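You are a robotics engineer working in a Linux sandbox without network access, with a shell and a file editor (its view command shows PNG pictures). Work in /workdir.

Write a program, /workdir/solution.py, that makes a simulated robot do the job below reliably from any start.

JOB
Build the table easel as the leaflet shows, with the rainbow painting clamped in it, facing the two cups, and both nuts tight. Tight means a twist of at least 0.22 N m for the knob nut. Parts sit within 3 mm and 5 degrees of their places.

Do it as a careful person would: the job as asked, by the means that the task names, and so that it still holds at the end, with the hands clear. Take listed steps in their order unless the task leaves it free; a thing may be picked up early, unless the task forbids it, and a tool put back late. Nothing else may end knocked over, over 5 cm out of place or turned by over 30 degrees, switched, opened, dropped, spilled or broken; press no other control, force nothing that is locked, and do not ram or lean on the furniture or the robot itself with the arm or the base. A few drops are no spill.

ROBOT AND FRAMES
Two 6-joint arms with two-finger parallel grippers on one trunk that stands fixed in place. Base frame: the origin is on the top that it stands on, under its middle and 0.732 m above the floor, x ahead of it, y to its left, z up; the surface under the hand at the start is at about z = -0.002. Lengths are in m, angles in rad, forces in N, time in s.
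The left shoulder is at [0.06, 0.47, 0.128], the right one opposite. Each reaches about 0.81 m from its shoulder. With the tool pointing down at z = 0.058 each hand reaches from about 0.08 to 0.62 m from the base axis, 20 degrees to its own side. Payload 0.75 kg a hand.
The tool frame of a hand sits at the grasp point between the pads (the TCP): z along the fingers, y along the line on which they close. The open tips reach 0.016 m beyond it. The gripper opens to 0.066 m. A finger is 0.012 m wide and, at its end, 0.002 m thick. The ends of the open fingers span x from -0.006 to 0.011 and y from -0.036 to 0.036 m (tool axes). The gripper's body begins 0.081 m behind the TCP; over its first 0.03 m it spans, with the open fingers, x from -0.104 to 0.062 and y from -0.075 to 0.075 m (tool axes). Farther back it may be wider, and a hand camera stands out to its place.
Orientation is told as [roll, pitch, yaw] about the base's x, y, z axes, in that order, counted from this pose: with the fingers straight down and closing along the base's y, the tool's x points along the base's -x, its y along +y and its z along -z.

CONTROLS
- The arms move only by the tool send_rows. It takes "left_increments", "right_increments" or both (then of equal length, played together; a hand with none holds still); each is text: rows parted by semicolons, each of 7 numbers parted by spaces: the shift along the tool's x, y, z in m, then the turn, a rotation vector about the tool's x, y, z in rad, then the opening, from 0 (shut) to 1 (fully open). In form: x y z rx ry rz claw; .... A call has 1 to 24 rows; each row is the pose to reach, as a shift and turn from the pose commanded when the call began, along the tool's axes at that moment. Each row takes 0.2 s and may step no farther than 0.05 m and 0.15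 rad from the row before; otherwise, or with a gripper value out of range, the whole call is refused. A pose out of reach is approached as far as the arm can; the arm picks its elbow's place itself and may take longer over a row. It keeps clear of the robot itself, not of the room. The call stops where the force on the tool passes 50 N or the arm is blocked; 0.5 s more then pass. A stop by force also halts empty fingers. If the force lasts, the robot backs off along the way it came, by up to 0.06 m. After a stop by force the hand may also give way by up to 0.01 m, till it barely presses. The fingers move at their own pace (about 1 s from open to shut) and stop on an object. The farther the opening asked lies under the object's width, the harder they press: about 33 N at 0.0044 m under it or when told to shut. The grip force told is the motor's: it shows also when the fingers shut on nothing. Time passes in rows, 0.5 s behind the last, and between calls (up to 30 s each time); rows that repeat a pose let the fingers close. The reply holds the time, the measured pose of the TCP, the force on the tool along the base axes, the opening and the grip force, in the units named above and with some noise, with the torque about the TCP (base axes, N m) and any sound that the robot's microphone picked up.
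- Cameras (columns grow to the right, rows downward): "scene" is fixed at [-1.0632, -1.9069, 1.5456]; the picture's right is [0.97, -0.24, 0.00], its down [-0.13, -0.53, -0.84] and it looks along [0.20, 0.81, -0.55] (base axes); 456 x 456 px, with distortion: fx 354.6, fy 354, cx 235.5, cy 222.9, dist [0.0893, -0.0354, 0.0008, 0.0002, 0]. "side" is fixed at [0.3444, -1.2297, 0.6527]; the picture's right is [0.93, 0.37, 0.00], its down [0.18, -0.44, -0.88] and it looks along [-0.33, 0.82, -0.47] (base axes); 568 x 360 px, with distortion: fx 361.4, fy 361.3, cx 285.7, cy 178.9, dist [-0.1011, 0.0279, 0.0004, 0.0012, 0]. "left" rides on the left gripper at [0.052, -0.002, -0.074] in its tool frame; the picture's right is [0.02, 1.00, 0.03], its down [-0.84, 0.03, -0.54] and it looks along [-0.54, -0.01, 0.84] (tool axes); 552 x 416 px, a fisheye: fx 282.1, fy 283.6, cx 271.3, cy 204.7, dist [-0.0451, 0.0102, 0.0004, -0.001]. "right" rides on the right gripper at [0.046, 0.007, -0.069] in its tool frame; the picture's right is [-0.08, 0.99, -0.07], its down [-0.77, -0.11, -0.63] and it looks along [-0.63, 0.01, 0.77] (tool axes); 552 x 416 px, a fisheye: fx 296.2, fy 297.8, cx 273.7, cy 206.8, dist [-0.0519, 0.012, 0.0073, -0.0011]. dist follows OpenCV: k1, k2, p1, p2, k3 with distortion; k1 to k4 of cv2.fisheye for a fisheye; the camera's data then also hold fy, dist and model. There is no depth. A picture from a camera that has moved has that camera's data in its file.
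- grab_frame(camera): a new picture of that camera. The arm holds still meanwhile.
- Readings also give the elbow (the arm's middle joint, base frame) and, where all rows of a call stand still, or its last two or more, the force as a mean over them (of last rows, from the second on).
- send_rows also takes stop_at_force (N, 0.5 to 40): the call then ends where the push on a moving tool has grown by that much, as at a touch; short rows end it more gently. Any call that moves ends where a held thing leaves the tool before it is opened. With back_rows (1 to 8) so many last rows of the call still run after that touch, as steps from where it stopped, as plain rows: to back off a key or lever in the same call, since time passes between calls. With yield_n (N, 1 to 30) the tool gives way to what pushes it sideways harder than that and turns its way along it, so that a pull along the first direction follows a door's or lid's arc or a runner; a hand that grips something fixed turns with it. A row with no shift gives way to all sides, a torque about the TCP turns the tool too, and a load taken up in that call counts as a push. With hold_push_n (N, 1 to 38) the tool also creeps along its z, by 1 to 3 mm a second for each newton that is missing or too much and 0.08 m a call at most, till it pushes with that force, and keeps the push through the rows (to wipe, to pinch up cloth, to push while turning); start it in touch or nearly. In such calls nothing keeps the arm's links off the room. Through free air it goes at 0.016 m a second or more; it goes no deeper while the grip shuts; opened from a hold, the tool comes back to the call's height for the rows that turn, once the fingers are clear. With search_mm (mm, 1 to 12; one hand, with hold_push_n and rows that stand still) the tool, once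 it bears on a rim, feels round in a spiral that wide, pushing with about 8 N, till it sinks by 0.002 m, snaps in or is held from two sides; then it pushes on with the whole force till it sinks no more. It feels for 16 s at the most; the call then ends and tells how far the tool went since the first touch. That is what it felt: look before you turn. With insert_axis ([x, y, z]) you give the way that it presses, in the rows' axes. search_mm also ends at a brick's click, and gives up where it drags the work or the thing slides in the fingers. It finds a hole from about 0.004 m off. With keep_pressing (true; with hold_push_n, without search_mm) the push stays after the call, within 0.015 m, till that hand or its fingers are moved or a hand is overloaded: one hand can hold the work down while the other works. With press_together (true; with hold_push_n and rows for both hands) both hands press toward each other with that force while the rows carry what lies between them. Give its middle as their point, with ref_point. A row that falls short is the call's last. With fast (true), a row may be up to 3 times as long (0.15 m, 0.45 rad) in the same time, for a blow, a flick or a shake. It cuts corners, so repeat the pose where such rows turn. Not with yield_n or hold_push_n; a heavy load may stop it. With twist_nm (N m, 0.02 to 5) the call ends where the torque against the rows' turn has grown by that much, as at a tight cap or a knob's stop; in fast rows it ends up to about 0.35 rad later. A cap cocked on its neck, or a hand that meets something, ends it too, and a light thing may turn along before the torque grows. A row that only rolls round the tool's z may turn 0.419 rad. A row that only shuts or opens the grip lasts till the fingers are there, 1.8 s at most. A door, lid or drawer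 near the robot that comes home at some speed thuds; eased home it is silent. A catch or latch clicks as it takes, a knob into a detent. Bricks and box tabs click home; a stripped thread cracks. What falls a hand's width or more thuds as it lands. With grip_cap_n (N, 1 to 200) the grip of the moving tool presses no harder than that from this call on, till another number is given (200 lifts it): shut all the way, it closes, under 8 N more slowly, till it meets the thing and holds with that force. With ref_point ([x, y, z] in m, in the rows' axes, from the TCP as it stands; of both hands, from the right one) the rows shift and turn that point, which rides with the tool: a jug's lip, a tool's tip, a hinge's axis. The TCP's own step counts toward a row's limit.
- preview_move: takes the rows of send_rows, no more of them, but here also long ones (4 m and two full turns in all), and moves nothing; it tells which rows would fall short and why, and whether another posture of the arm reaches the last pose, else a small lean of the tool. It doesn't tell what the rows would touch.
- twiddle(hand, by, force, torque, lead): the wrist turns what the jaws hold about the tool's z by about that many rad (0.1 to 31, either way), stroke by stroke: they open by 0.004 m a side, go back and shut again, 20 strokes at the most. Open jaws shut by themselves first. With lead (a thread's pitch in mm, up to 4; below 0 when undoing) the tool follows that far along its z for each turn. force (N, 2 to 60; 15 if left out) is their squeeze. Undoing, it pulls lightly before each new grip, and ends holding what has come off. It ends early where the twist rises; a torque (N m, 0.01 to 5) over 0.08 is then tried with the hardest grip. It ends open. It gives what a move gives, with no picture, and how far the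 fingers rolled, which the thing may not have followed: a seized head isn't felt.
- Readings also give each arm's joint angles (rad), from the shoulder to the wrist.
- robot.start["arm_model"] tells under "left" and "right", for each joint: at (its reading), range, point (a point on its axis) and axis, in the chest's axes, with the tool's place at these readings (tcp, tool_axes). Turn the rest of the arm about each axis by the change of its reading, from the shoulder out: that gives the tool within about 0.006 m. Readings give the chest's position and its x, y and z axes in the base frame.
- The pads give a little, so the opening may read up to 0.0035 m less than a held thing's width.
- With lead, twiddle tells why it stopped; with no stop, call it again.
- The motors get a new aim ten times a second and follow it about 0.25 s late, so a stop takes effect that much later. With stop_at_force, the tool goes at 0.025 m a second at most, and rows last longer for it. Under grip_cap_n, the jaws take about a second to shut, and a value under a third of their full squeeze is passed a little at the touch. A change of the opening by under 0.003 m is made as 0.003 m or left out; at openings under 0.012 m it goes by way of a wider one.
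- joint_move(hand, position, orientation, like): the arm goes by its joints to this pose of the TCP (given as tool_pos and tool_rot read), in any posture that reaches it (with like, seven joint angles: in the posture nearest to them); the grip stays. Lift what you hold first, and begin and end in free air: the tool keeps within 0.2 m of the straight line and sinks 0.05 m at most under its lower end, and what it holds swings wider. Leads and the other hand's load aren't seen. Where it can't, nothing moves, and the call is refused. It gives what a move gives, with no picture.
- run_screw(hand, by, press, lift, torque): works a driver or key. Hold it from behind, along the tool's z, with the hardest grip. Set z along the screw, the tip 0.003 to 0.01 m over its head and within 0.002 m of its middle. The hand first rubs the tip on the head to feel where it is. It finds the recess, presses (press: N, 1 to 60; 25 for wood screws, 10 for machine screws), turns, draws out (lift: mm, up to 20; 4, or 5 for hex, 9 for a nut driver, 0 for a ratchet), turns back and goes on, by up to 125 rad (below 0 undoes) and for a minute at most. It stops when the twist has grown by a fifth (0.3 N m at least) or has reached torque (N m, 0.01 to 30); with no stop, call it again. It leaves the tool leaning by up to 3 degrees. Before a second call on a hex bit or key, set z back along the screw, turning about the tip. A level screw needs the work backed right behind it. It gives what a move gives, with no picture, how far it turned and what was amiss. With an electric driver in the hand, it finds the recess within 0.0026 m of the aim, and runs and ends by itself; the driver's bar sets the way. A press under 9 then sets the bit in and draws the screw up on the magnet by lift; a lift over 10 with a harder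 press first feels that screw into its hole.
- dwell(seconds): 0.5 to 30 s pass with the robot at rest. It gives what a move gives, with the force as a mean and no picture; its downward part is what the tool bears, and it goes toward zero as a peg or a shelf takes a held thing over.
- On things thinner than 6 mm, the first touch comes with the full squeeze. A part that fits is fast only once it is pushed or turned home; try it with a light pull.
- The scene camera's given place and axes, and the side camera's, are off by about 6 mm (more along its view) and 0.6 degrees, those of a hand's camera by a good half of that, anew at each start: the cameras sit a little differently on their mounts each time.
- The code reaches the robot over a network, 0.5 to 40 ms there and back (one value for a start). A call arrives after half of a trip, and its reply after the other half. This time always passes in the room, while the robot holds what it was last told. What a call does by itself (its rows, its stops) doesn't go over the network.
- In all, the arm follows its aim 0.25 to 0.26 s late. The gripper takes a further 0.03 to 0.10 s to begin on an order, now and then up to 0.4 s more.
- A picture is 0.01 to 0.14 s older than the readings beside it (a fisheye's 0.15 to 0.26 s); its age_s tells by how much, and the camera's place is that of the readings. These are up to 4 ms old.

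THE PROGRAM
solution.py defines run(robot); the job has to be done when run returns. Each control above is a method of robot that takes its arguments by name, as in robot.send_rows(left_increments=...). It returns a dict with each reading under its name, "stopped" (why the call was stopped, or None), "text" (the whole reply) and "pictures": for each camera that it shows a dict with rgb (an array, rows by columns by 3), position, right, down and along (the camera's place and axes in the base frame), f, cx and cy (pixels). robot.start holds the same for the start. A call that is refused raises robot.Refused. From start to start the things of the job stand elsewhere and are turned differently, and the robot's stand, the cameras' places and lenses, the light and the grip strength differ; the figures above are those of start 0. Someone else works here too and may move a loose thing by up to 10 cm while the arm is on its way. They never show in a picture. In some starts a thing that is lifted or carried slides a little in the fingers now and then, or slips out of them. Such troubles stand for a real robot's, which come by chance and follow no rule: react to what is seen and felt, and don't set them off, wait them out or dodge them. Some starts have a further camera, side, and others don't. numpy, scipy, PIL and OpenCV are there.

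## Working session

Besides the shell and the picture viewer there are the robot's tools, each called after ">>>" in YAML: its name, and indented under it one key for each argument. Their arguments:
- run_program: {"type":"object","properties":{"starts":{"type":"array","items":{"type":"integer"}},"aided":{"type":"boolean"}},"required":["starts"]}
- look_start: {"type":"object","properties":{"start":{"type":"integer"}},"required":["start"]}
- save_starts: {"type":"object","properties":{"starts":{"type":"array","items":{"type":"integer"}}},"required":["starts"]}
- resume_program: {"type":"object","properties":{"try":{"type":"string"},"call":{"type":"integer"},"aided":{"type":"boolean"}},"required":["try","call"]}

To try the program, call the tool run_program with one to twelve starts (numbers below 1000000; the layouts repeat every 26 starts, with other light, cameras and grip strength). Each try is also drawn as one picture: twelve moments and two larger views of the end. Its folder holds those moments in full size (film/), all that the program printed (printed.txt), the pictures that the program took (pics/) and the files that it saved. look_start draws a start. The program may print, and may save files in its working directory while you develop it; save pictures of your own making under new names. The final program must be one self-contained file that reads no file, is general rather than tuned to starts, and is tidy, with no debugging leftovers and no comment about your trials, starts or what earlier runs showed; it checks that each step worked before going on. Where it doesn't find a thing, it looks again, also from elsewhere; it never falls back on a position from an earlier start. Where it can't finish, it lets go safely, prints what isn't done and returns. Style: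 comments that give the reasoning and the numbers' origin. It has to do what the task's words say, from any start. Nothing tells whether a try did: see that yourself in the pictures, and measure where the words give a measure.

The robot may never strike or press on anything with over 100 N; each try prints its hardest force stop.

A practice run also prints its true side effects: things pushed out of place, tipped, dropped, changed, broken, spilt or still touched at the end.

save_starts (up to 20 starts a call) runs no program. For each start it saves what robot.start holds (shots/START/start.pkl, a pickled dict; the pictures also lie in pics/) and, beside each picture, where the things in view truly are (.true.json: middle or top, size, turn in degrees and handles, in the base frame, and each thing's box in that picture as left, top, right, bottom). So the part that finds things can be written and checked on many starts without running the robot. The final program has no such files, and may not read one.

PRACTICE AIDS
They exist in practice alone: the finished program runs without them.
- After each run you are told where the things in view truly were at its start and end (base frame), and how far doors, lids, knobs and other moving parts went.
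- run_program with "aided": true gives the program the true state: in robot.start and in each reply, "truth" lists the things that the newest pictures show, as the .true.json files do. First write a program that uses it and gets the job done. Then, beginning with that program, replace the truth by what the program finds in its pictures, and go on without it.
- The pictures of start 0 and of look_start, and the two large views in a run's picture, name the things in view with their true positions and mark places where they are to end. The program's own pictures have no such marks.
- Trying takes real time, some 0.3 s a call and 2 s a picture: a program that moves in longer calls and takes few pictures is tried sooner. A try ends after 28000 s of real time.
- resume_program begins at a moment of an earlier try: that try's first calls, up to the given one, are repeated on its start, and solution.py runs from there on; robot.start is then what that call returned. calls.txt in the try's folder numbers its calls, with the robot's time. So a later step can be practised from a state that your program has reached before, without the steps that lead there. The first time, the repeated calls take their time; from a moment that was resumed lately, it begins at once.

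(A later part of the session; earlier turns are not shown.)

>>> run_program:
  starts: [112,114,124,127,128,129,119]
  aided: true

```text
start 112: the program ran to its end; ended at 3567 s after 2713 calls; force stops 0; side effects: none; picture: runs/045_start112/film.png
truly, at the start (base frame, m): easel base middle [0.38, 0.09, 0.014], turned -99.0 degrees; upright middle [0.383, 0.336, 0.023], turned 163.0 degrees; upright middle [0.43, 0.343, 0.022], turned -92.0 degrees; ledge peg middle [0.264, -0.222, 0.012], turned -16.0 degrees; ledge peg middle [0.292, -0.113, 0.012], turned 172.0 degrees; foot rail middle [0.116, -0.12, 0.005], turned 89.0 degrees; ledge middle [0.248, 0.387, 0.012], turned 59.0 degrees; rainbow painting middle [0.506, 0.27, 0.009], turned -79.0 degrees; clamp bar middle [0.314, -0.449, 0.004], turned -153.0 degrees; head rail middle [0.132, -0.344, 0.003], turned 9.0 degrees; steel cup middle [0.272, -0.338, 0.011], turned 128.0 degrees; steel cup middle [0.469, -0.302, 0.011], turned -93.0 degrees; knob nut middle [0.181, -0.064, 0.004], turned 115.0 degrees; knob nut middle [0.191, 0.155, 0.004], turned -90.0 degrees; peg board middle [0.287, -0.137, 0.002], turned 74.0 degrees; clamp rest middle [0.39, -0.215, 0.003], turned -102.0 degrees
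truly, at the end (base frame, m): easel base middle [0.211, 0.023, 0.014], turned -104.0 degrees; upright middle [0.244, 0.075, 0.123], turned -104.0 degrees; upright middle [0.216, -0.039, 0.123], turned -104.0 degrees; foot rail middle [0.23, 0.018, 0.039], turned -104.0 degrees; ledge middle [0.218, 0.021, 0.09], turned -104.0 degrees; rainbow painting middle [0.372, 0.419, 0.005], turned -104.0 degrees; clamp bar middle [0.314, -0.449, 0.004], turned -153.0 degrees; head rail middle [0.132, -0.344, 0.003], turned 9.0 degrees; steel cup middle [0.272, -0.338, 0.011], turned 128.0 degrees; steel cup middle [0.469, -0.302, 0.011], turned -93.0 degrees; upright board middle [0.259, 0.465, 0.005], turned -118.0 degrees; slotted block middle [0.606, 0.287, 0.006], turned -92.0 degrees; drive roller middle [0.338, -0.648, 0.019], turned -31.0 degrees; top block middle [0.18, -0.598, 0.007], turned -100.0 degrees; top roller middle [0.394, -0.667, 0.02], turned -31.0 degrees; roller board middle [0.369, -0.652, 0.003], turned -121.0 degrees
Setback (fit the painting): no grasp of the painting suits its place.
Setback (fit the painting): no grasp of the painting suits its place.
Setback (fit the painting): no grasp of the painting suits its place.
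Setback (fit the painting): no grasp of the painting suits its place.
Setback (fit the painting): no grasp of the painting suits its place.
Setback (fit the painting): no grasp of the painting suits its place.
Setback (fit the painting): no grasp of the painting suits its place.
Setback (fit the painting): no grasp of the painting suits its place.
['fit the painting'] 2713

start 114: the program ran to its end; ended at 970 s after 552 calls; force stops 0; side effects: none; picture: runs/045_start114/film.png
truly, at the start (base frame, m): easel base middle [0.233, -0.053, 0.013], turned -171.0 degrees; upright middle [0.316, 0.186, 0.022], turned -169.0 degrees; upright middle [0.366, 0.203, 0.022], turned -167.0 degrees; ledge peg middle [0.15, 0.223, 0.012], turned 175.0 degrees; ledge peg middle [0.144, 0.145, 0.012], turned -4.0 degrees; foot rail middle [0.197, -0.307, 0.004], turned -44.0 degrees; ledge middle [0.34, -0.255, 0.011], turned -94.0 degrees; rainbow painting middle [0.415, 0.205, 0.025], turned -90.0 degrees; clamp bar middle [0.454, -0.272, 0.008], turned -83.0 degrees; head rail middle [0.428, -0.485, 0.002], turned -81.0 degrees; steel cup middle [0.35, -0.573, 0.011], turned -121.0 degrees; steel cup middle [0.35, -0.505, 0.011], turned 169.0 degrees; knob nut middle [0.215, 0.105, 0.003], turned -150.0 degrees; knob nut middle [0.28, 0.397, 0.003], turned -27.0 degrees; clamp rest middle [0.451, -0.252, 0.003], turned -85.0 degrees; upright board middle [0.341, 0.192, 0.004], turned -80.0 degrees
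truly, at the end (base frame, m): easel base middle [0.251, -0.031, 0.013], turned 81.0 degrees; upright middle [0.223, -0.086, 0.122], turned -99.0 degrees; upright middle [0.366, 0.203, 0.022], turned -167.0 degrees; foot rail middle [0.197, -0.307, 0.004], turned -44.0 degrees; ledge middle [0.34, -0.255, 0.011], turned -94.0 degrees; rainbow painting middle [0.415, 0.205, 0.025], turned -90.0 degrees; clamp bar middle [0.454, -0.272, 0.008], turned -83.0 degrees; head rail middle [0.428, -0.485, 0.002], turned -81.0 degrees; steel cup middle [0.35, -0.573, 0.011], turned -121.0 degrees; steel cup middle [0.35, -0.505, 0.011], turned 169.0 degrees; knob nut middle [0.28, 0.397, 0.003], turned -27.0 degrees; short frame batten middle [0.152, 0.764, 0.007], turned 7.0 degrees; long frame batten middle [0.185, 0.701, 0.007], turned 8.0 degrees; corner block middle [0.152, 0.608, 0.012], turned -55.0 degrees; corner block middle [0.049, 0.617, 0.012], turned -129.0 degrees; corner block middle [0.227, 0.614, 0.012], turned -112.0 degrees
Setback (fit the uprights): the upright is no longer where it was.
Setback (fit the uprights): a upright is nowhere to be seen.
Setback (fit the uprights): the fingers didn't close on the upright.
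Setback (fit the uprights): the upright is no longer where it was.
Setback (fit the uprights): the upright is no longer where it was.
Setback (fit the uprights): the fingers didn't close on the upright.
Setback (fit the uprights): the fingers didn't close on the upright.
Setback (fit the uprights): the upright is no longer where it was.
['fit the uprights'] 552

start 124: the program ran to its end; ended at 3165 s after 2021 calls; force stops 0; side effects: ea canvas is still touched; picture: runs/045_start124/film.png
truly, at the start (base frame, m): easel base middle [0.328, 0.061, 0.015], turned -67.0 degrees; upright middle [0.292, 0.394, 0.023], turned 167.0 degrees; upright middle [0.362, 0.393, 0.016], turned 130.0 degrees; ledge peg middle [0.228, 0.428, 0.013], turned 169.0 degrees; ledge peg middle [0.213, 0.348, 0.013], turned -11.0 degrees; foot rail middle [0.19, -0.288, 0.005], turned 94.0 degrees; ledge middle [0.302, -0.235, 0.013], turned -92.0 degrees; rainbow painting middle [0.456, 0.26, 0.005], turned -64.0 degrees; clamp bar middle [0.383, -0.236, 0.012], turned -86.0 degrees; head rail middle [0.569, -0.367, 0.003], turned -169.0 degrees; steel cup middle [0.344, -0.455, 0.012], turned -7.0 degrees; steel cup middle [0.206, -0.473, 0.012], turned -163.0 degrees; knob nut middle [0.14, 0.18, 0.004], turned 0.0 degrees; knob nut middle [0.15, 0.011, 0.004], turned -21.0 degrees; clamp rest middle [0.384, -0.217, 0.004], turned -91.0 degrees; leaflet middle [0.561, -0.028, 0.13], turned -90.0 degrees
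truly, at the end (base frame, m): easel base middle [0.239, 0.001, 0.015], turned -87.0 degrees; upright middle [0.255, 0.063, 0.128], turned -87.0 degrees; upright middle [0.262, -0.059, 0.128], turned -87.0 degrees; foot rail middle [0.26, 0.002, 0.041], turned 93.0 degrees; ledge middle [0.246, 0.001, 0.095], turned -87.0 degrees; rainbow painting middle [0.342, 0.321, 0.005], turned -36.0 degrees; clamp bar middle [0.383, -0.236, 0.012], turned -86.0 degrees; head rail middle [0.569, -0.367, 0.003], turned -169.0 degrees; steel cup middle [0.344, -0.455, 0.012], turned -7.0 degrees; steel cup middle [0.206, -0.473, 0.012], turned -163.0 degrees; knob nut middle [0.057, 0.15, 0.004], turned -97.0 degrees; upright board middle [0.265, 0.423, 0.005], turned -119.0 degrees; peg board middle [0.161, 0.375, 0.003], turned -119.0 degrees; slotted block middle [0.542, 0.303, 0.007], turned -65.0 degrees; top block middle [0.231, -0.587, 0.008], turned -106.0 degrees; spacer block middle [0.276, -0.688, 0.013], turned -119.0 degrees
Setback (fit the ledge): the ledge slipped out of the right hand.
Setback (fit the painting): the left arm was stopped: out of reach.
Setback (fit the painting): no grasp of the painting suits its place.
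Setback (fit the painting): no grasp of the painting suits its place.
Setback (fit the painting): no grasp of the painting suits its place.
Setback (fit the painting): no grasp of the painting suits its place.
Setback (fit the painting): no grasp of the painting suits its place.
Setback (fit the painting): no grasp of the painting suits its place.
Setback (fit the painting): the left arm was stopped: out of reach.
['fit the painting'] 2021

start 127: the program ran to its end; ended at 2568 s after 1498 calls; force stops 0; side effects: none; picture: runs/045_start127/film.png
truly, at the start (base frame, m): easel base middle [0.392, 0.029, 0.015], turned -86.0 degrees; upright middle [0.301, 0.293, 0.021], turned -94.0 degrees; upright middle [0.364, 0.297, 0.021], turned -94.0 degrees; ledge peg middle [0.123, 0.321, 0.013], turned -175.0 degrees; ledge peg middle [0.131, 0.242, 0.013], turned -175.0 degrees; foot rail middle [0.158, -0.144, 0.005], turned -70.0 degrees; ledge middle [0.341, -0.209, 0.013], turned -83.0 degrees; rainbow painting middle [0.503, 0.274, 0.055], turned -114.0 degrees; clamp bar middle [0.458, -0.173, 0.011], turned -90.0 degrees; head rail middle [0.298, -0.485, 0.003], turned -145.0 degrees; steel cup middle [0.321, -0.335, 0.012], turned -75.0 degrees; steel cup middle [0.558, -0.432, 0.012], turned -6.0 degrees; knob nut middle [0.227, 0.101, 0.004], turned -20.0 degrees; knob nut middle [0.221, -0.018, 0.004], turned 107.0 degrees; upright board middle [0.331, 0.313, 0.005], turned -94.0 degrees; clamp rest middle [0.465, -0.193, 0.003], turned -93.0 degrees
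truly, at the end (base frame, m): easel base middle [0.257, 0.004, 0.015], turned -85.0 degrees; upright middle [0.271, 0.066, 0.128], turned -85.0 degrees; upright middle [0.282, -0.055, 0.128], turned -85.0 degrees; ledge peg middle [0.271, 0.079, 0.071], turned 8.0 degrees; foot rail middle [0.278, 0.006, 0.04], turned -85.0 degrees; ledge middle [0.264, 0.004, 0.095], turned -85.0 degrees; rainbow painting middle [0.257, 0.004, 0.143], turned -85.0 degrees; clamp bar middle [0.262, 0.005, 0.196], turned -85.0 degrees; head rail middle [0.274, 0.005, 0.232], turned 95.0 degrees; steel cup middle [0.196, 0.039, 0.018], turned 51.0 degrees; steel cup middle [0.205, -0.04, 0.018], turned -121.0 degrees; knob nut middle [0.27, 0.066, 0.245], turned -91.0 degrees; knob nut middle [0.281, -0.055, 0.245], turned 41.0 degrees; top block middle [0.299, -0.651, 0.006], turned -71.0 degrees; drive roller middle [0.406, -0.655, 0.019], turned 172.0 degrees; spacer block middle [0.212, -0.707, 0.012], turned -69.0 degrees
[] 1498

start 128: the program ran to its end; ended at 2755 s after 1881 calls; force stops 0; side effects: none; picture: runs/045_start128/film.png
truly, at the start (base frame, m): easel base middle [0.407, -0.08, 0.011], turned -4.0 degrees; upright middle [0.359, 0.207, 0.019], turned -155.0 degrees; upright middle [0.397, 0.204, 0.019], turned -163.0 degrees; ledge peg middle [0.213, 0.252, 0.009], turned -176.0 degrees; ledge peg middle [0.219, 0.173, 0.009], turned 4.0 degrees; foot rail middle [0.088, -0.331, 0.002], turned -29.0 degrees; ledge middle [0.324, -0.342, 0.009], turned -96.0 degrees; rainbow painting middle [0.573, 0.137, 0.05], turned -79.0 degrees; clamp bar middle [0.427, -0.307, 0.007], turned -112.0 degrees; head rail middle [0.395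, -0.672, 0.0], turned -16.0 degrees; steel cup middle [0.239, -0.213, 0.008], turned 155.0 degrees; steel cup middle [0.211, -0.502, 0.008], turned -47.0 degrees; knob nut middle [0.153, 0.291, 0.001], turned 54.0 degrees; knob nut middle [0.269, -0.028, 0.001], turned 158.0 degrees; peg board middle [0.219, 0.173, -0.001], turned -86.0 degrees; clamp rest middle [0.453, -0.294, 0.0], turned -97.0 degrees
truly, at the end (base frame, m): easel base middle [0.234, -0.016, 0.011], turned -87.0 degrees; upright middle [0.25, 0.044, 0.12], turned -87.0 degrees; upright middle [0.255, -0.074, 0.12], turned -87.0 degrees; ledge peg middle [0.25, 0.056, 0.065], turned 17.0 degrees; ledge peg middle [0.257, -0.086, 0.065], turned 179.0 degrees; foot rail middle [0.253, -0.015, 0.036], turned 93.0 degrees; ledge middle [0.241, -0.015, 0.088], turned -87.0 degrees; rainbow painting middle [0.234, -0.017, 0.134], turned -87.0 degrees; clamp bar middle [0.239, -0.015, 0.184], turned -87.0 degrees; head rail middle [0.251, -0.015, 0.219], turned -88.0 degrees; steel cup middle [0.178, 0.02, 0.014], turned -104.0 degrees; steel cup middle [0.182, -0.056, 0.014], turned 165.0 degrees; knob nut middle [0.249, 0.044, 0.231], turned -82.0 degrees; knob nut middle [0.254, -0.074, 0.231], turned -125.0 degrees; corner block middle [0.325, 0.606, 0.01], turned -127.0 degrees; corner block middle [0.215, 0.578, 0.01], turned -75.0 degrees
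[] 1881

start 129: the program ran to its end; ended at 2736 s after 1506 calls; force stops 0; side effects: none; picture: runs/045_start129/film.png
truly, at the start (base frame, m): easel base middle [0.343, 0.079, 0.012], turned -84.0 degrees; upright middle [0.279, 0.338, 0.021], turned -58.0 degrees; upright middle [0.318, 0.343, 0.021], turned -61.0 degrees; ledge peg middle [0.121, 0.301, 0.009], turned -176.0 degrees; ledge peg middle [0.128, 0.218, 0.009], turned 4.0 degrees; foot rail middle [0.394, -0.385, 0.002], turned -9.0 degrees; ledge middle [0.34, -0.206, 0.01], turned -83.0 degrees; rainbow painting middle [0.488, 0.282, 0.054], turned 57.0 degrees; clamp bar middle [0.546, -0.277, 0.001], turned -169.0 degrees; head rail middle [0.182, -0.219, 0.0], turned -100.0 degrees; steel cup middle [0.173, -0.033, 0.009], turned -25.0 degrees; steel cup middle [0.097, -0.306, 0.009], turned 62.0 degrees; knob nut middle [0.111, 0.053, 0.001], turned -155.0 degrees; knob nut middle [0.195, 0.165, 0.001], turned -70.0 degrees; clamp rest middle [0.441, -0.136, 0.0], turned 123.0 degrees; upright board middle [0.299, 0.341, 0.002], turned -84.0 degrees
truly, at the end (base frame, m): easel base middle [0.252, -0.002, 0.012], turned -89.0 degrees; upright middle [0.273, -0.064, 0.129], turned -89.0 degrees; upright middle [0.272, 0.062, 0.129], turned -89.0 degrees; ledge peg middle [0.272, 0.075, 0.07], turned 1.0 degrees; ledge peg middle [0.274, -0.077, 0.07], turned -179.0 degrees; foot rail middle [0.273, -0.001, 0.038], turned 91.0 degrees; ledge middle [0.259, -0.001, 0.094], turned -89.0 degrees; rainbow painting middle [0.252, -0.002, 0.144], turned -89.0 degrees; clamp bar middle [0.258, -0.001, 0.198], turned -89.0 degrees; head rail middle [0.271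, -0.002, 0.236], turned 91.0 degrees; steel cup middle [0.194, 0.039, 0.015], turned -14.0 degrees; steel cup middle [0.195, -0.042, 0.015], turned -145.0 degrees; knob nut middle [0.271, 0.062, 0.249], turned -147.0 degrees; knob nut middle [0.272, -0.064, 0.249], turned -62.0 degrees; top block middle [0.314, -0.549, 0.003], turned -122.0 degrees; spacer block middle [0.289, -0.699, 0.009], turned -92.0 degrees
[] 1506

start 119: the program ran to its end; ended at 3233 s after 1842 calls; force stops 0; side effects: none; picture: runs/045_start119/film.png
truly, at the start (base frame, m): easel base middle [0.232, -0.012, 0.011], turned -86.0 degrees; upright middle [0.328, 0.26, 0.017], turned -161.0 degrees; upright middle [0.379, 0.249, 0.017], turned 179.0 degrees; ledge peg middle [0.171, 0.324, 0.008], turned 170.0 degrees; ledge peg middle [0.156, 0.238, 0.008], turned -10.0 degrees; foot rail middle [0.311, -0.581, 0.0], turned 174.0 degrees; ledge middle [0.258, -0.302, 0.009], turned -110.0 degrees; rainbow painting middle [0.463, 0.213, 0.053], turned 91.0 degrees; clamp bar middle [0.084, -0.279, -0.001], turned 133.0 degrees; head rail middle [0.323, -0.488, -0.002], turned 2.0 degrees; steel cup middle [0.288, -0.41, 0.008], turned -148.0 degrees; steel cup middle [0.458, -0.406, 0.008], turned -179.0 degrees; knob nut middle [0.265, 0.408, -0.001], turned -72.0 degrees; knob nut middle [0.452, 0.06, -0.001], turned -14.0 degrees; clamp rest middle [0.381, -0.27, -0.002], turned -96.0 degrees; upright board middle [0.344, 0.254, -0.001], turned -91.0 degrees
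truly, at the end (base frame, m): easel base middle [0.23, -0.034, 0.011], turned -91.0 degrees; upright middle [0.252, 0.03, 0.131], turned -91.0 degrees; upright middle [0.249, -0.099, 0.131], turned -91.0 degrees; ledge peg middle [0.254, 0.043, 0.07], turned 3.0 degrees; ledge peg middle [0.25, -0.112, 0.071], turned 177.0 degrees; foot rail middle [0.251, -0.035, 0.038], turned 89.0 degrees; ledge middle [0.238, -0.034, 0.095], turned -91.0 degrees; rainbow painting middle [0.229, -0.035, 0.146], turned -91.0 degrees; clamp bar middle [0.236, -0.034, 0.211], turned 89.0 degrees; head rail middle [0.25, -0.035, 0.24], turned -92.0 degrees; steel cup middle [0.17, -0.074, 0.014], turned 2.0 degrees; steel cup middle [0.172, 0.01, 0.014], turned 68.0 degrees; knob nut middle [0.252, 0.03, 0.254], turned -34.0 degrees; knob nut middle [0.249, -0.099, 0.254], turned -5.0 degrees; corner block middle [0.283, 0.614, 0.007], turned -104.0 degrees; corner block middle [0.387, 0.601, 0.007], turned -135.0 degrees
Setback (fit the pegs): the fingers didn't close on the peg.
Setback (fit the clamp bar): the clamp bar slipped out of the right hand.
[] 1842
```

```bash
cd /workdir; grep -n "MARK painting" runs/045_start112/log.txt | head -3; tools/lq 045_start112 0 3000 | grep -E "fetch paint|tip|stand up|drag|TROUBLE|take .* paint" | cut -c1-150 | head -70
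```

```text
1094:1|1219 MARK painting real 1254 cpu 152 clock 1106.8 rss 628
1562:1|1383 MARK painting real 1477 cpu 189 clock 1420.5 rss 628
2072:1|1545 MARK painting real 1694 cpu 230 clock 1732.3 rss 628
1221 fetch painting direct inf by table inf here inf finish 0.17
1221 stand up left [[-0.25 0.95 -0.16 0.53]
1235 tip 56.0 10.2 [0.4, 0.6, 12.1] [-2.44 3.08 -8.57 17.05 9.4 -7.76] [([0.50, 0.26, 0.00], -79.0, 90)]
1236 tip 51.5 0.2 [7.3, -1.8, -1.6] [ 0.16 0.15 4.38 -4.96 -6.26 0.57] [([0.49, 0.26, 0.00], -80.0, 86)]
1237 tip 47.0 0.0 [6.0, -2.7, -1.9] [ -0.5 -0.13 3.13 -1.69 -11.61 -7.62] [([0.49, 0.26, 0.00], -80.0, 86)]
1238 tip 43.0 0.0 [0.9, 0.0, 2.7] [-1.67 1.46 0.52 1.23 8.91 -6.13] [([0.49, 0.26, 0.00], -80.0, 86)]
1251 fetch painting direct inf by table inf here inf finish 0.17
1251 stand up left [[-0.18 0.96 -0.22 0.52]
1263 tip 62.5 9.4 [-4.4, 1.4, 9.6] [-1.19 1.3 -8.09 9.45 3.25 -0.13] [([0.49, 0.26, 0.00], -80.0, 86)]
1264 tip 58.5 0.2 [7.2, -3.5, -1.9] [ -0.15 0.8 2.37 3.72 -12.01 -13.06] [([0.48, 0.26, 0.00], -80.0, 86)]
1265 tip 54.5 0.0 [6.1, -3.3, -2.2] [-1.45 -1.38 1.32 7.45 -7.38 -9.55] [([0.48, 0.26, 0.00], -80.0, 86)]
1266 tip 49.8 0.0 [1.3, 0.3, 2.4] [ -2. -1.44 0.5 5.1 2.45 -17.98] [([0.48, 0.26, 0.00], -80.0, 86)]
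1280 fetch painting direct inf by table inf here inf finish 0.17
1280 stand up left [[-0.17 0.96 -0.22 0.5 ]
1294 tip 64.0 10.7 [1.0, 0.1, 13.0] [-0.21 1.46 -8.22 7.57 2.34 -0.83] [([0.48, 0.26, 0.00], -80.0, 86)]
1295 tip 58.5 0.1 [8.0, -3.6, -1.5] [ 0.31 -0.91 3.26 -2.48 -8.11 -10.46] [([0.47, 0.26, 0.00], -80.0, 86)]
1296 tip 53.0 0.1 [6.1, -4.3, -1.8] [ -0.73 0.27 2.84 4.62 -3.7 -12.78] [([0.47, 0.26, 0.00], -80.0, 86)]
1297 tip 49.0 0.1 [1.1, 0.4, 2.5] [ -1. -0.67 0.61 3.46 2.31 -10.49] [([0.47, 0.26, 0.00], -80.0, 86)]
1308 fetch painting direct inf by table inf here inf finish 0.17
1308 stand up left [[-0.17 0.96 -0.22 0.49]
1319 tip 63.8 10.9 [3.2, 0.1, 14.7] [-0.95 2.28 -8.66 9.23 5.3 4.96] [([0.47, 0.26, 0.00], -81.0, 86)]
1320 tip 59.2 0.0 [7.2, -4.1, -0.6] [-1.63 0.3 1.7 -1.06 -4.25 -7.35] [([0.46, 0.26, 0.00], -83.0, 86)]
1321 tip 55.30 0.1 [6.2, -3.5, -1.0] [-1.29 2.28 0.99 1.14 -0.56 -1.16] [([0.46, 0.26, 0.00], -83.0, 86)]
1322 tip 51.2 0.1 [1.0, -1.2, 2.0] [-2.07 2.24 -0.83 1.44 5.52 -4.27] [([0.46, 0.26, 0.00], -83.0, 86)]
1335 fetch painting direct inf by table inf here inf finish 0.17
1335 stand up left [[-0.12 0.97 -0.22 0.48]
1347 tip 64.3 10.8 [5.4, -0.2, 13.8] [ 0.01 1.66 -8.17 11.7 3.44 0.46] [([0.46, 0.26, 0.00], -83.0, 86)]
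1348 tip 59.0 0.1 [7.5, -3.2, -2.3] [-0.82 0.11 2.08 -2.36 -7.53 -5.23] [([0.45, 0.26, 0.00], -83.0, 86)]
1349 tip 55.0 0.0 [5.6, -4.4, -2.2] [ -0.96 -1.77 1.8 3.61 -4.78 -17.28] [([0.45, 0.26, 0.00], -83.0, 86)]
1350 tip 51.0 0.0 [0.9, -0.7, 2.9] [ -2.47 -1.49 -0.29 2.31 2.33 -11.98] [([0.45, 0.26, 0.00], -83.0, 86)]
1366 fetch painting direct inf by table inf here inf finish 0.17
1366 stand up left [[-0.11 0.97 -0.23 0.47]
1377 tip 63.0 10.9 [4.6, -0.5, 14.8] [-0.68 1.68 -8.06 6.77 0.81 -2.06] [([0.45, 0.26, 0.00], -84.0, 86)]
1378 tip 59.5 0.0 [6.5, -2.9, -2.0] [ 0.04 0.99 1.7 -1.61 -7.75 -7.8 ] [([0.43, 0.26, 0.00], -84.0, 86)]
1379 tip 55.5 0.1 [5.5, -5.0, -1.5] [ -0.63 -0.1 0.66 2.18 0.38 -10.55] [([0.43, 0.26, 0.00], -84.0, 86)]
1380 tip 51.5 0.0 [1.0, -0.1, 3.8] [ -1.7 1.67 -1.37 2.57 8.02 -16.67] [([0.43, 0.26, 0.00], -84.0, 86)]
1383 TROUBLE no grasp of the painting suits its place
1393 fetch painting direct inf by table inf here inf finish 0.17
1393 stand up left [[-0.1 0.97 -0.22 0.46]
1405 tip 64.0 11.1 [3.1, -1.3, 14.6] [-0.24 1.67 -7.13 8.83 3.13 5.03] [([0.43, 0.26, 0.00], -84.0, 86)]
1406 tip 59.2 0.0 [6.7, -3.4, -2.0] [ 0.18 1.02 3.3 -4.83 -4.75 -1.02] [([0.42, 0.26, 0.00], -84.0, 86)]
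1407 tip 54.80 0.1 [5.0, -3.7, -1.7] [-1.19 0.49 2.51 0.99 -1.95 -4.64] [([0.42, 0.26, 0.00], -84.0, 86)]
1408 tip 50.0 0.0 [1.5, -0.9, 3.3] [-1.18 -0.77 1.28 -0.02 1.5 -4.47] [([0.42, 0.26, 0.00], -84.0, 86)]
1421 fetch painting direct inf by table inf here inf finish 0.17
1421 stand up left [[-0.09 0.97 -0.22 0.45]
1434 tip 63.3 11.2 [2.0, 0.6, 15.5] [-0.65 1.37 -6.73 5.58 1.77 0.89] [([0.42, 0.26, 0.00], -84.0, 86)]
1435 tip 59.5 0.1 [6.7, -3.2, -1.2] [-1.32 0.18 2.18 -4.66 -7.34 -7.86] [([0.41, 0.26, 0.00], -85.0, 86)]
1436 tip 55.0 0.1 [4.8, -4.0, -1.0] [-0.05 0.81 2.59 2.74 -2.57 -7.89] [([0.41, 0.26, 0.00], -85.0, 86)]
1437 tip 50.3 0.1 [0.6, -0.5, 1.8] [-1.21 0.38 -0.17 4.61 3.32 -6.34] [([0.41, 0.26, 0.00], -85.0, 86)]
1449 fetch painting direct inf by table inf here inf finish 0.17
1449 stand up left [[-0.09 0.97 -0.21 0.44]
1459 tip 62.5 11.3 [-1.4, 1.5, 12.5] [-0.7 1.08 -7.92 6.07 3.92 -0.76] [([0.41, 0.26, 0.00], -85.0, 87)]
1460 tip 58.5 0.1 [5.9, -3.4, -2.0] [-0.46 0.26 2.07 -5.27 -6.2 -4.12] [([0.40, 0.26, 0.00], -86.0, 86)]
1461 tip 54.5 0.1 [4.3, -4.5, -0.9] [-1.22 1.28 0.47 5.25 3.24 -5.51] [([0.40, 0.26, 0.00], -86.0, 86)]
1462 tip 50.0 0.2 [0.8, -0.5, 2.3] [-1.22 0.53 -0.67 2.15 8.71 -7.99] [([0.40, 0.26, 0.00], -86.0, 86)]
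1473 fetch painting direct inf by table inf here inf finish 0.17
1473 stand up left [[-0.07 0.97 -0.21 0.43]
1487 tip 63.8 10.4 [2.7, -2.7, 14.3] [-0.7 2.24 -7.19 10.8 4.02 3.05] [([0.40, 0.26, 0.00], -86.0, 87)]
1488 tip 59.5 0.1 [6.6, -4.0, -2.2] [-1.09 -0.84 1.67 0.27 -3.16 -6.81] [([0.39, 0.26, 0.00], -86.0, 87)]
1489 tip 55.5 0.1 [4.2, -4.6, -1.9] [-1.59 0. 1.89 4.92 -2.3 -6.69] [([0.39, 0.26, 0.00], -86.0, 87)]
1490 tip 51.5 0.1 [1.0, -1.0, 3.2] [ -1.16 -0.16 0.65 5.08 1.85 -13.59] [([0.39, 0.26, 0.00], -86.0, 87)]
1502 fetch painting direct inf by table inf here inf finish 0.17
1502 stand up left [[-0.06 0.97 -0.21 0.42]
1512 tip 63.0 11.7 [-2.0, 2.1, 13.0] [-0.43 1.44 -7.5 7.26 3.64 6.12] [([0.4, 0.26, 0.00], -86.0, 87)]
1513 tip 59.2 0.1 [5.8, -3.5, -1.8] [-0.65 0.68 1.88 0.3 -7.27 -0. ] [([0.38, 0.26, 0.00], -87.0, 87)]
1514 tip 54.80 0.0 [5.1, -4.6, -2.5] [-1.08 1.11 1.19 2.18 -2.29 -2.43] [([0.38, 0.26, 0.00], -87.0, 87)]
1515 tip 50.0 0.1 [0.4, -0.3, 3.5] [-2.11 0.78 -0.1 -3.72 8.3 -8.3 ] [([0.38, 0.26, 0.00], -87.0, 87)]
1529 fetch painting direct inf by table inf here inf finish 0.17
1529 stand up left [[-0.05 0.98 -0.22 0.41]
1539 tip 64.3 11.1 [1.7, -0.3, 15.2] [ 0.09 1.77 -6.19 9.57 3.21 3.5 ] [([0.39, 0.26, 0.00], -87.0, 87)]
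```

```bash
cd /workdir && tools/lq 045_start124 0 3000 | grep -E "fetch paint|tip|stand up|drag|TROUBLE|take .* paint" | cut -c1-150 | head -44
```

```text
 750 TROUBLE the ledge slipped out of the right hand
 845 fetch painting direct inf by table inf here inf finish 0.22
 845 stand up left [[ 0.47 -0.88 0.01 0.48]
 861 tip 47.4 8.4 [2.0, 1.8, 11.5] [ -8.13 -1.24 -9.22 15.61 24.4 -16.78] [([0.45, 0.25, 0.00], -63.0, 90)]
 862 tip 42.2 0.2 [6.4, -2.9, -0.5] [ 0.57 6.02 0.5 4.89 -0.7 13.74] [([0.44, 0.24, 0.00], -63.0, 90)]
 863 TROUBLE the left arm was stopped: out of reach
 878 fetch painting direct inf by table inf here inf finish 0.22
 878 drag left painting [-41.23 -13.54 0. ] [ 0.15 0.09 -0.98]
 904 fetch painting direct inf by table inf here inf finish 0.22
 904 stand up left [[-0.89 -0.46 -0.07 0.43]
 918 tip 61.40 8.1 [-1.6, 0.4, 16.9] [ -0.05 0.97 -11.81 3.29 7.61 -0.12] [([0.41, 0.23, 0.00], -63.0, 90)]
 919 tip 56.2 0.0 [5.1, -4.0, -0.9] [-2.15 -3.6 0.85 -1.27 -1.03 -6.31] [([0.41, 0.24, 0.00], -62.0, 90)]
 920 tip 52.90 0.0 [4.8, -2.6, -1.1] [-0.9 -3.44 0.83 -7.3 0.24 -2.03] [([0.41, 0.24, 0.00], -62.0, 90)]
 921 tip 46.6 0.0 [0.7, -1.2, 2.8] [-1.55 -2.29 0.48 -1.42 0.64 -4.64] [([0.41, 0.24, 0.00], -62.0, 90)]
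 932 fetch painting direct inf by table inf here inf finish 0.22
 932 stand up left [[-0.88 -0.48 -0.06 0.43]
 947 tip 54.80 8.3 [0.2, -1.3, 12.9] [-1.27 4.09 -8.39 5.33 15.19 7.95] [([0.41, 0.24, 0.00], -62.0, 90)]
 948 tip 50.0 0.0 [5.7, -4.1, -1.5] [-1.03 -0.74 2.86 -4.67 -8.65 6.79] [([0.40, 0.25, 0.00], -61.0, 90)]
 949 tip 43.7 0.1 [4.8, -2.7, -1.3] [-0.08 0.68 1.22 -4.95 -3.7 2.74] [([0.40, 0.25, 0.00], -61.0, 90)]
 950 tip 37.69 0.1 [1.6, 0.1, 3.4] [-0.73 0.18 0.54 -4.99 -1.96 3.17] [([0.40, 0.25, 0.00], -61.0, 90)]
 961 fetch painting direct inf by table inf here inf finish 0.22
 961 stand up left [[-0.87 -0.48 -0.07 0.43]
 974 tip 54.4 8.4 [0.6, -1.8, 11.6] [-0.79 4.07 -8.48 11.73 11.69 5.49] [([0.40, 0.25, 0.00], -61.0, 90)]
 975 tip 49.2 0.1 [5.9, -3.6, -0.7] [ 0.01 -0.02 0.05 0.83 -4.14 4.25] [([0.40, 0.26, 0.00], -61.0, 90)]
 976 tip 42.9 0.0 [4.9, -2.8, -1.2] [-2.58 -0.72 -0.64 -2.64 9.21 3.37] [([0.40, 0.26, 0.00], -61.0, 90)]
 977 tip 37.0 0.0 [0.3, -0.4, 3.6] [-1.34 -0.66 -1.55 3.05 6.13 3.94] [([0.40, 0.26, 0.00], -61.0, 90)]
 988 fetch painting direct inf by table inf here inf finish 0.22
 988 stand up left [[-0.87 -0.49 -0.04 0.42]
1003 tip 54.80 8.8 [0.5, -0.8, 14.4] [-2.96 2.38 -8.56 11.06 13.29 3.14] [([0.40, 0.26, 0.00], -61.0, 90)]
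1004 tip 50.0 0.0 [6.2, -3.9, -1.1] [ 1.44 3.69 0.93 -2.05 -4.72 9.79] [([0.39, 0.27, 0.00], -62.0, 90)]
1005 tip 43.7 0.0 [5.4, -2.3, -0.6] [ 1.17 3.14 0.91 -6.8 -1.87 14.85] [([0.39, 0.27, 0.00], -62.0, 90)]
1006 tip 37.69 0.0 [0.8, -1.2, 3.1] [-0.49 1.7 0.27 -2. 1.54 11.98] [([0.39, 0.27, 0.00], -62.0, 90)]
1018 fetch painting direct inf by table inf here inf finish 0.22
1018 stand up left [[-0.5 0.87 0.03 0.42]
1032 tip 52.2 9.7 [-0.8, 2.0, 16.3] [ -5.87 -0.22 -9.94 14.81 18.65 -18.92] [([0.39, 0.27, 0.00], -62.0, 90)]
1033 tip 46.6 0.0 [5.2, -2.4, -1.2] [ 0.22 1.08 -0.7 -0.62 -6.6 0.25] [([0.38, 0.26, 0.00], -62.0, 90)]
1034 tip 40.7 0.1 [4.9, -5.1, -1.7] [ 0.25 1.11 -1.15 2.12 -0.38 0.71] [([0.38, 0.26, 0.00], -62.0, 90)]
1035 tip 34.8 0.0 [-0.1, -0.3, 2.9] [-0.28 3.32 -2.59 13.61 6.94 4.7 ] [([0.38, 0.26, 0.00], -62.0, 90)]
1038 TROUBLE no grasp of the painting suits its place
1048 fetch painting direct inf by table inf here inf finish 0.22
1048 stand up left [[-0.82 -0.46 -0.34 0.41]
1060 tip 61.80 8.3 [-4.3, 1.9, 15.7] [ 0.31 0.8 -10.29 5.1 -0.33 -1.56] [([0.38, 0.26, 0.00], -62.0, 90)]
1061 tip 56.59 0.0 [6.0, -4.4, -1.4] [-1.73 -1.24 1.48 -3.79 -6.29 0.7 ] [([0.38, 0.27, 0.00], -62.0, 90)]
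1062 tip 50.7 0.1 [5.2, -1.2, -1.9] [-1.03 -1.54 0.52 -1.06 -6.33 -0.39] [([0.38, 0.27, 0.00], -62.0, 90)]
```

```bash
cd /workdir
tools/lq 045_start114 60 3000 | cut -c1-170 | head -50; grep PIC runs/045_start114/log.txt | awk '{print $2,$4}' | sed -n 36,52p | tr '\n' ';'; echo; tools/lq 045_start119 0 3000 | grep -A28 "fetch clamp" | cut -c1-170 | head -60
```

```text
 61 route [ 0.23 -0.08 -2.99] [ 0.23 -0.09 -3.37 0.25 -0.07 -4.54 0.23 -0.03 -4.88] [2.61] [0. 0. 0. 0. 0. 0. 0. 0. 0. 0. 0. 0. 0.]
 61 take right base [-89.25 54. 13. ] [ 0. -0. -1.] [ 0. 1. -0.]
 74 gone [-1.14 1.09 -1.02 0.36 2.51 9.66] width 20.6
 85 fetch upright direct 0.36 by table 4.38 here 0.17 finish 0.11
 85 take left upright [ 0. 0. 115.] [-1. 0. 0.] [-0. 0. -1.]
 95 gone [-0.33 -0.55 -1.27 -6.02 -1.96 0.24] width 12.2
 123 entered -3.1 of 9.5
 124 blocked at [ 0.74 -0.27 3.22 -11.73 6.28 4.88] [-1.7, 5.7, 8.4] 
 152 entered -1.4 of 9.5
 153 blocked at [ 2.46 -0.74 1.48 -11.63 -2.27 3.74] [0.1, 1.5, 6.6] 
 167 entered 9.7 of 9.5
 171 short [1.56 0.68 9.48]
 177 look_at upright 0.83 [0.2 0.03 0.49] TRUE [ 0.2 -0.9 -0.3] tilt 0
 182 fetch upright direct 0.47 by table 4.68 here 0.29 finish 0.12
 182 take left upright [ 0. 0. 115.] [-0.97 0. -0.26] [ 0.26 -0. -0.97]
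 187 TROUBLE the upright is no longer where it was
 196 identified upright False [193.99 698.76 23.61] [1. 0.01 0.01] [([0.22, -0.08, 0.12], -99.0, 0), ([0.36, 0.20, 0.02], -167.0, 90)]
 204 identified upright False [186.48 703.32 26.18] [ 0.99 -0.14 0.01] [([0.22, -0.08, 0.12], -99.0, 0), ([0.36, 0.20, 0.02], -167.0, 90)]
 212 identified upright False [199.33 698.54 15.09] [ 1. -0.05 0.02] [([0.22, -0.08, 0.12], -99.0, 0), ([0.36, 0.20, 0.02], -167.0, 90)]
 220 identified upright False [189.95 701.8 21.9 ] [ 0.99 -0.1 0. ] [([0.22, -0.08, 0.12], -99.0, 0), ([0.36, 0.20, 0.02], -167.0, 90)]
 235 missing nut 0.27 True [0. 0.]
 237 missing nut 0.3 True [0. 0.]
 242 identified upright False [367.95 196.48 23.86] [ 1. 0. -0.01] [([0.22, -0.08, 0.12], -99.0, 0), ([0.36, 0.20, 0.02], -167.0, 90), ([0.34, 0.19, 0.00], -80.
 263 identified upright False [ 209.83 -124.52 25.45] [1. 0.03 0.02] [([0.22, -0.08, 0.12], -99.0, 0), ([0.36, 0.20, 0.02], -167.0, 90)]
 273 TROUBLE a upright is nowhere to be seen
 329 identified upright False [ 408.78 -451.54 6.66] [-0. 1. -0.] [([0.22, -0.08, 0.12], -99.0, 0), ([0.36, 0.20, 0.02], -167.0, 90)]
 340 identified upright False [207.19 704.67 8.32] [ 0.15 0.99 -0.01] [([0.22, -0.08, 0.12], -99.0, 0), ([0.36, 0.20, 0.02], -167.0, 90)]
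 348 identified upright True [151.83 694.3 8.6 ] [ 0.14 0.99 -0.01] [([0.22, -0.08, 0.12], -99.0, 0), ([0.36, 0.20, 0.02], -167.0, 90)]
 348 fetch upright direct 1.42 by table 7.56 here 0.91 finish 0.12
 348 take left upright [ 0. 4.06 100. ] [ 0. -0.87 -0.5 ] [ 0. 0.5 -0.87]
 359 gone [ 1.15 -0.34 -0.72 6.03 -3.44 -4.07] width 21.8
 359 TROUBLE the fingers didn't close on the upright
 371 identified upright False [188.53 693.04 6.76] [-0.03 1. -0.01] [([0.22, -0.08, 0.12], -99.0, 0), ([0.36, 0.20, 0.02], -167.0, 90)]
 379 identified upright False [223.87 697.75 26.91] [ 1. -0.09 -0. ] [([0.22, -0.08, 0.12], -99.0, 0), ([0.36, 0.20, 0.02], -167.0, 90)]
 387 identified upright True [180.44 694.28 9.62] [0.13 0.99 0. ] [([0.22, -0.08, 0.12], -99.0, 0), ([0.36, 0.20, 0.02], -167.0, 90)]
 387 fetch upright direct 1.03 by table 7.33 here 0.72 finish 0.12
 387 take left upright [ 0. 4.06 115. ] [ 0. -0.87 -0.5 ] [ 0. 0.5 -0.87]
 392 TROUBLE the upright is no longer where it was
 401 identified upright True [250. 702.62 10.11] [ 0.04 1. -0.01] [([0.22, -0.08, 0.12], -99.0, 0), ([0.36, 0.20, 0.02], -167.0, 90)]
 401 fetch upright direct 0.66 by table 7.08 here 0.49 finish 0.12
 401 take left upright [ 0. 4.06 115. ] [ 0. -0.87 -0.5 ] [ 0. 0.5 -0.87]
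 404 TROUBLE the upright is no longer where it was
 413 identified upright True [229.22 701.67 6.99] [-0.09 1. -0. ] [([0.22, -0.08, 0.12], -99.0, 0), ([0.36, 0.20, 0.02], -167.0, 90)]
 413 fetch upright direct 1.95 by table 9.03 here 1.46 finish 0.12
 413 take left upright [ 0. 4.19 135. ] [ 0. -0.71 -0.71] [ 0. 0.71 -0.71]
 425 gone [-0.59 -0.21 0.43 2.34 0.17 1.14] width 21.4
 425 TROUBLE the fingers didn't close on the upright
 436 identified upright True [160.54 694.57 8.32] [0.17 0.99 0.01] [([0.22, -0.08, 0.12], -99.0, 0), ([0.36, 0.20, 0.02], -167.0, 90)]
 436 fetch upright direct 1.61 by table 8.16 here 1.43 finish 0.12
 436 take left upright [ 0. 4.06 100. ] [ 0. -0.87 -0.5 ] [ 0. 0.5 -0.87]
112 36;124 37;126 38;130 39;140 40;153 41;155 42;161 43;177 44;182 45;185 46;187 47;190 48;192 49;194 50;196 51;198 52;
 768 fetch clamp bar direct 0.78 by table 5.06 here 0.47 finish 0.17
 768 take right clamp bar [ 0. -13. 11.56] [-0.5 0. -0.87] [-0.87 0. 0.5 ]
 779 gone [ 0.79 0.23 -0.82 -1.51 -1.66 -2.25] width 55.6
 782 SAID send_rows ['stopped in row 12 (right hand): the held thing left the tool; the commanded pose is now the measured one'] stopped in row 12 (right hand):
 782 TROUBLE the clamp bar slipped out of the right hand
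 794 identified clamp bar True [ 74.49 -204.93 16.56] [ 0. -0.17 -0.99] [([0.07, -0.20, -0.00], 81.0, 11)]
 802 fetch clamp bar direct inf by table 9.09 here 1.57 finish 0.17
 802 take right clamp bar [-72. -13. 0.31] [-0.71 0. 0.71] [0.71 0. 0.71]
 812 gone [-0.61 1.98 0.52 5.71 2.32 -0.01] width 56.0
 829 fetch clamp bar direct 0.68 by table 5.29 here 0.27 finish 0.17
 829 take right clamp bar [ 22. -13. 10.11] [-0.97 0. -0.26] [ 0.26 0. -0.97]
 842 gone [ 1.58 -1.14 -0.1 2.01 0.85 -10.58] width 55.6
 891 entered 41.1 of 40.5
 897 short [-0.36 1.45 7.4 ]
 904 look_at clamp bar 0.82 [0.45 0.23 1.81] TRUE [-1.4 -2.2 9.8] tilt 178
 907 look_at peg 0.84 [0.71 0.17 0.36] TRUE [ 0.8 -1. -0.6] tilt 86
 911 look_at peg 0.73 [0.9 0.26 5.68] TRUE [-1.3 -0.5 -0.6] tilt 86
 916 fetch head rail direct 0.67 by table 4.87 here 0.47 finish 0.16
 916 take right head rail [0. 0. 5.36] [-0.5 0. -0.87] [-0.87 0. 0.5 ]
 925 gone [-0.46 0.93 -0.95 1.83 3.48 0.45] width 25.9
 962 entered 6.3 of 10.4
 963 blocked at [-0.14 -0.16 -6.26 6.36 -4.78 2.54] [1.7, 3.0, 3.4] 
1007 entered 8.4 of 10.4
1008 blocked at [-1.06 0.17 -8.33 3.85 -5.72 0.98] [2.7, 4.6, 3.1] 
1038 entered 9.8 of 10.4
1043 short [ 1.09 1.09 13.64]
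1051 look_at head rail 0.94 [1.02 0.49 0.46] TRUE [-0.1 -3.8 0.1] tilt 1
1053 look_at peg 0.66 [0.25 0.13 3.25] TRUE [ 1.8 -1.2 -0.6] tilt 86
1058 look_at peg 0.68 [1.2 0.23 5.3 ] TRUE [-1.3 -0.5 -0.6] tilt 86
1058 press left [-0.54 0.54 0.64]
1078 look_at peg 0.75 [0.95 0.12 1.33] TRUE [0.7 0.2 0.4] tilt 88
1080 fetch nut direct 0.78 by table 4.62 here 0.43 finish 0.20
1080 take right nut [0. 0. 5.06] [ 0.25 0.43 -0.87] [-0.43 -0.75 -0.5 ]
1100 gone [-0.49 1.93 -0.31 -4.05 3.81 3.87] width 29.7
1120 entered 4.8 of 5.2
1123 short [ 7.96 0.59 14.35]
1130 look_at nut 0.96 [7.27 0.12 0.55] TRUE [ 1.6 -2.8 6.6] tilt 1
1133 look_at peg 0.87 [0.97 0.13 4.55] TRUE [ 1.8 -1.2 -0.6] tilt 86
```

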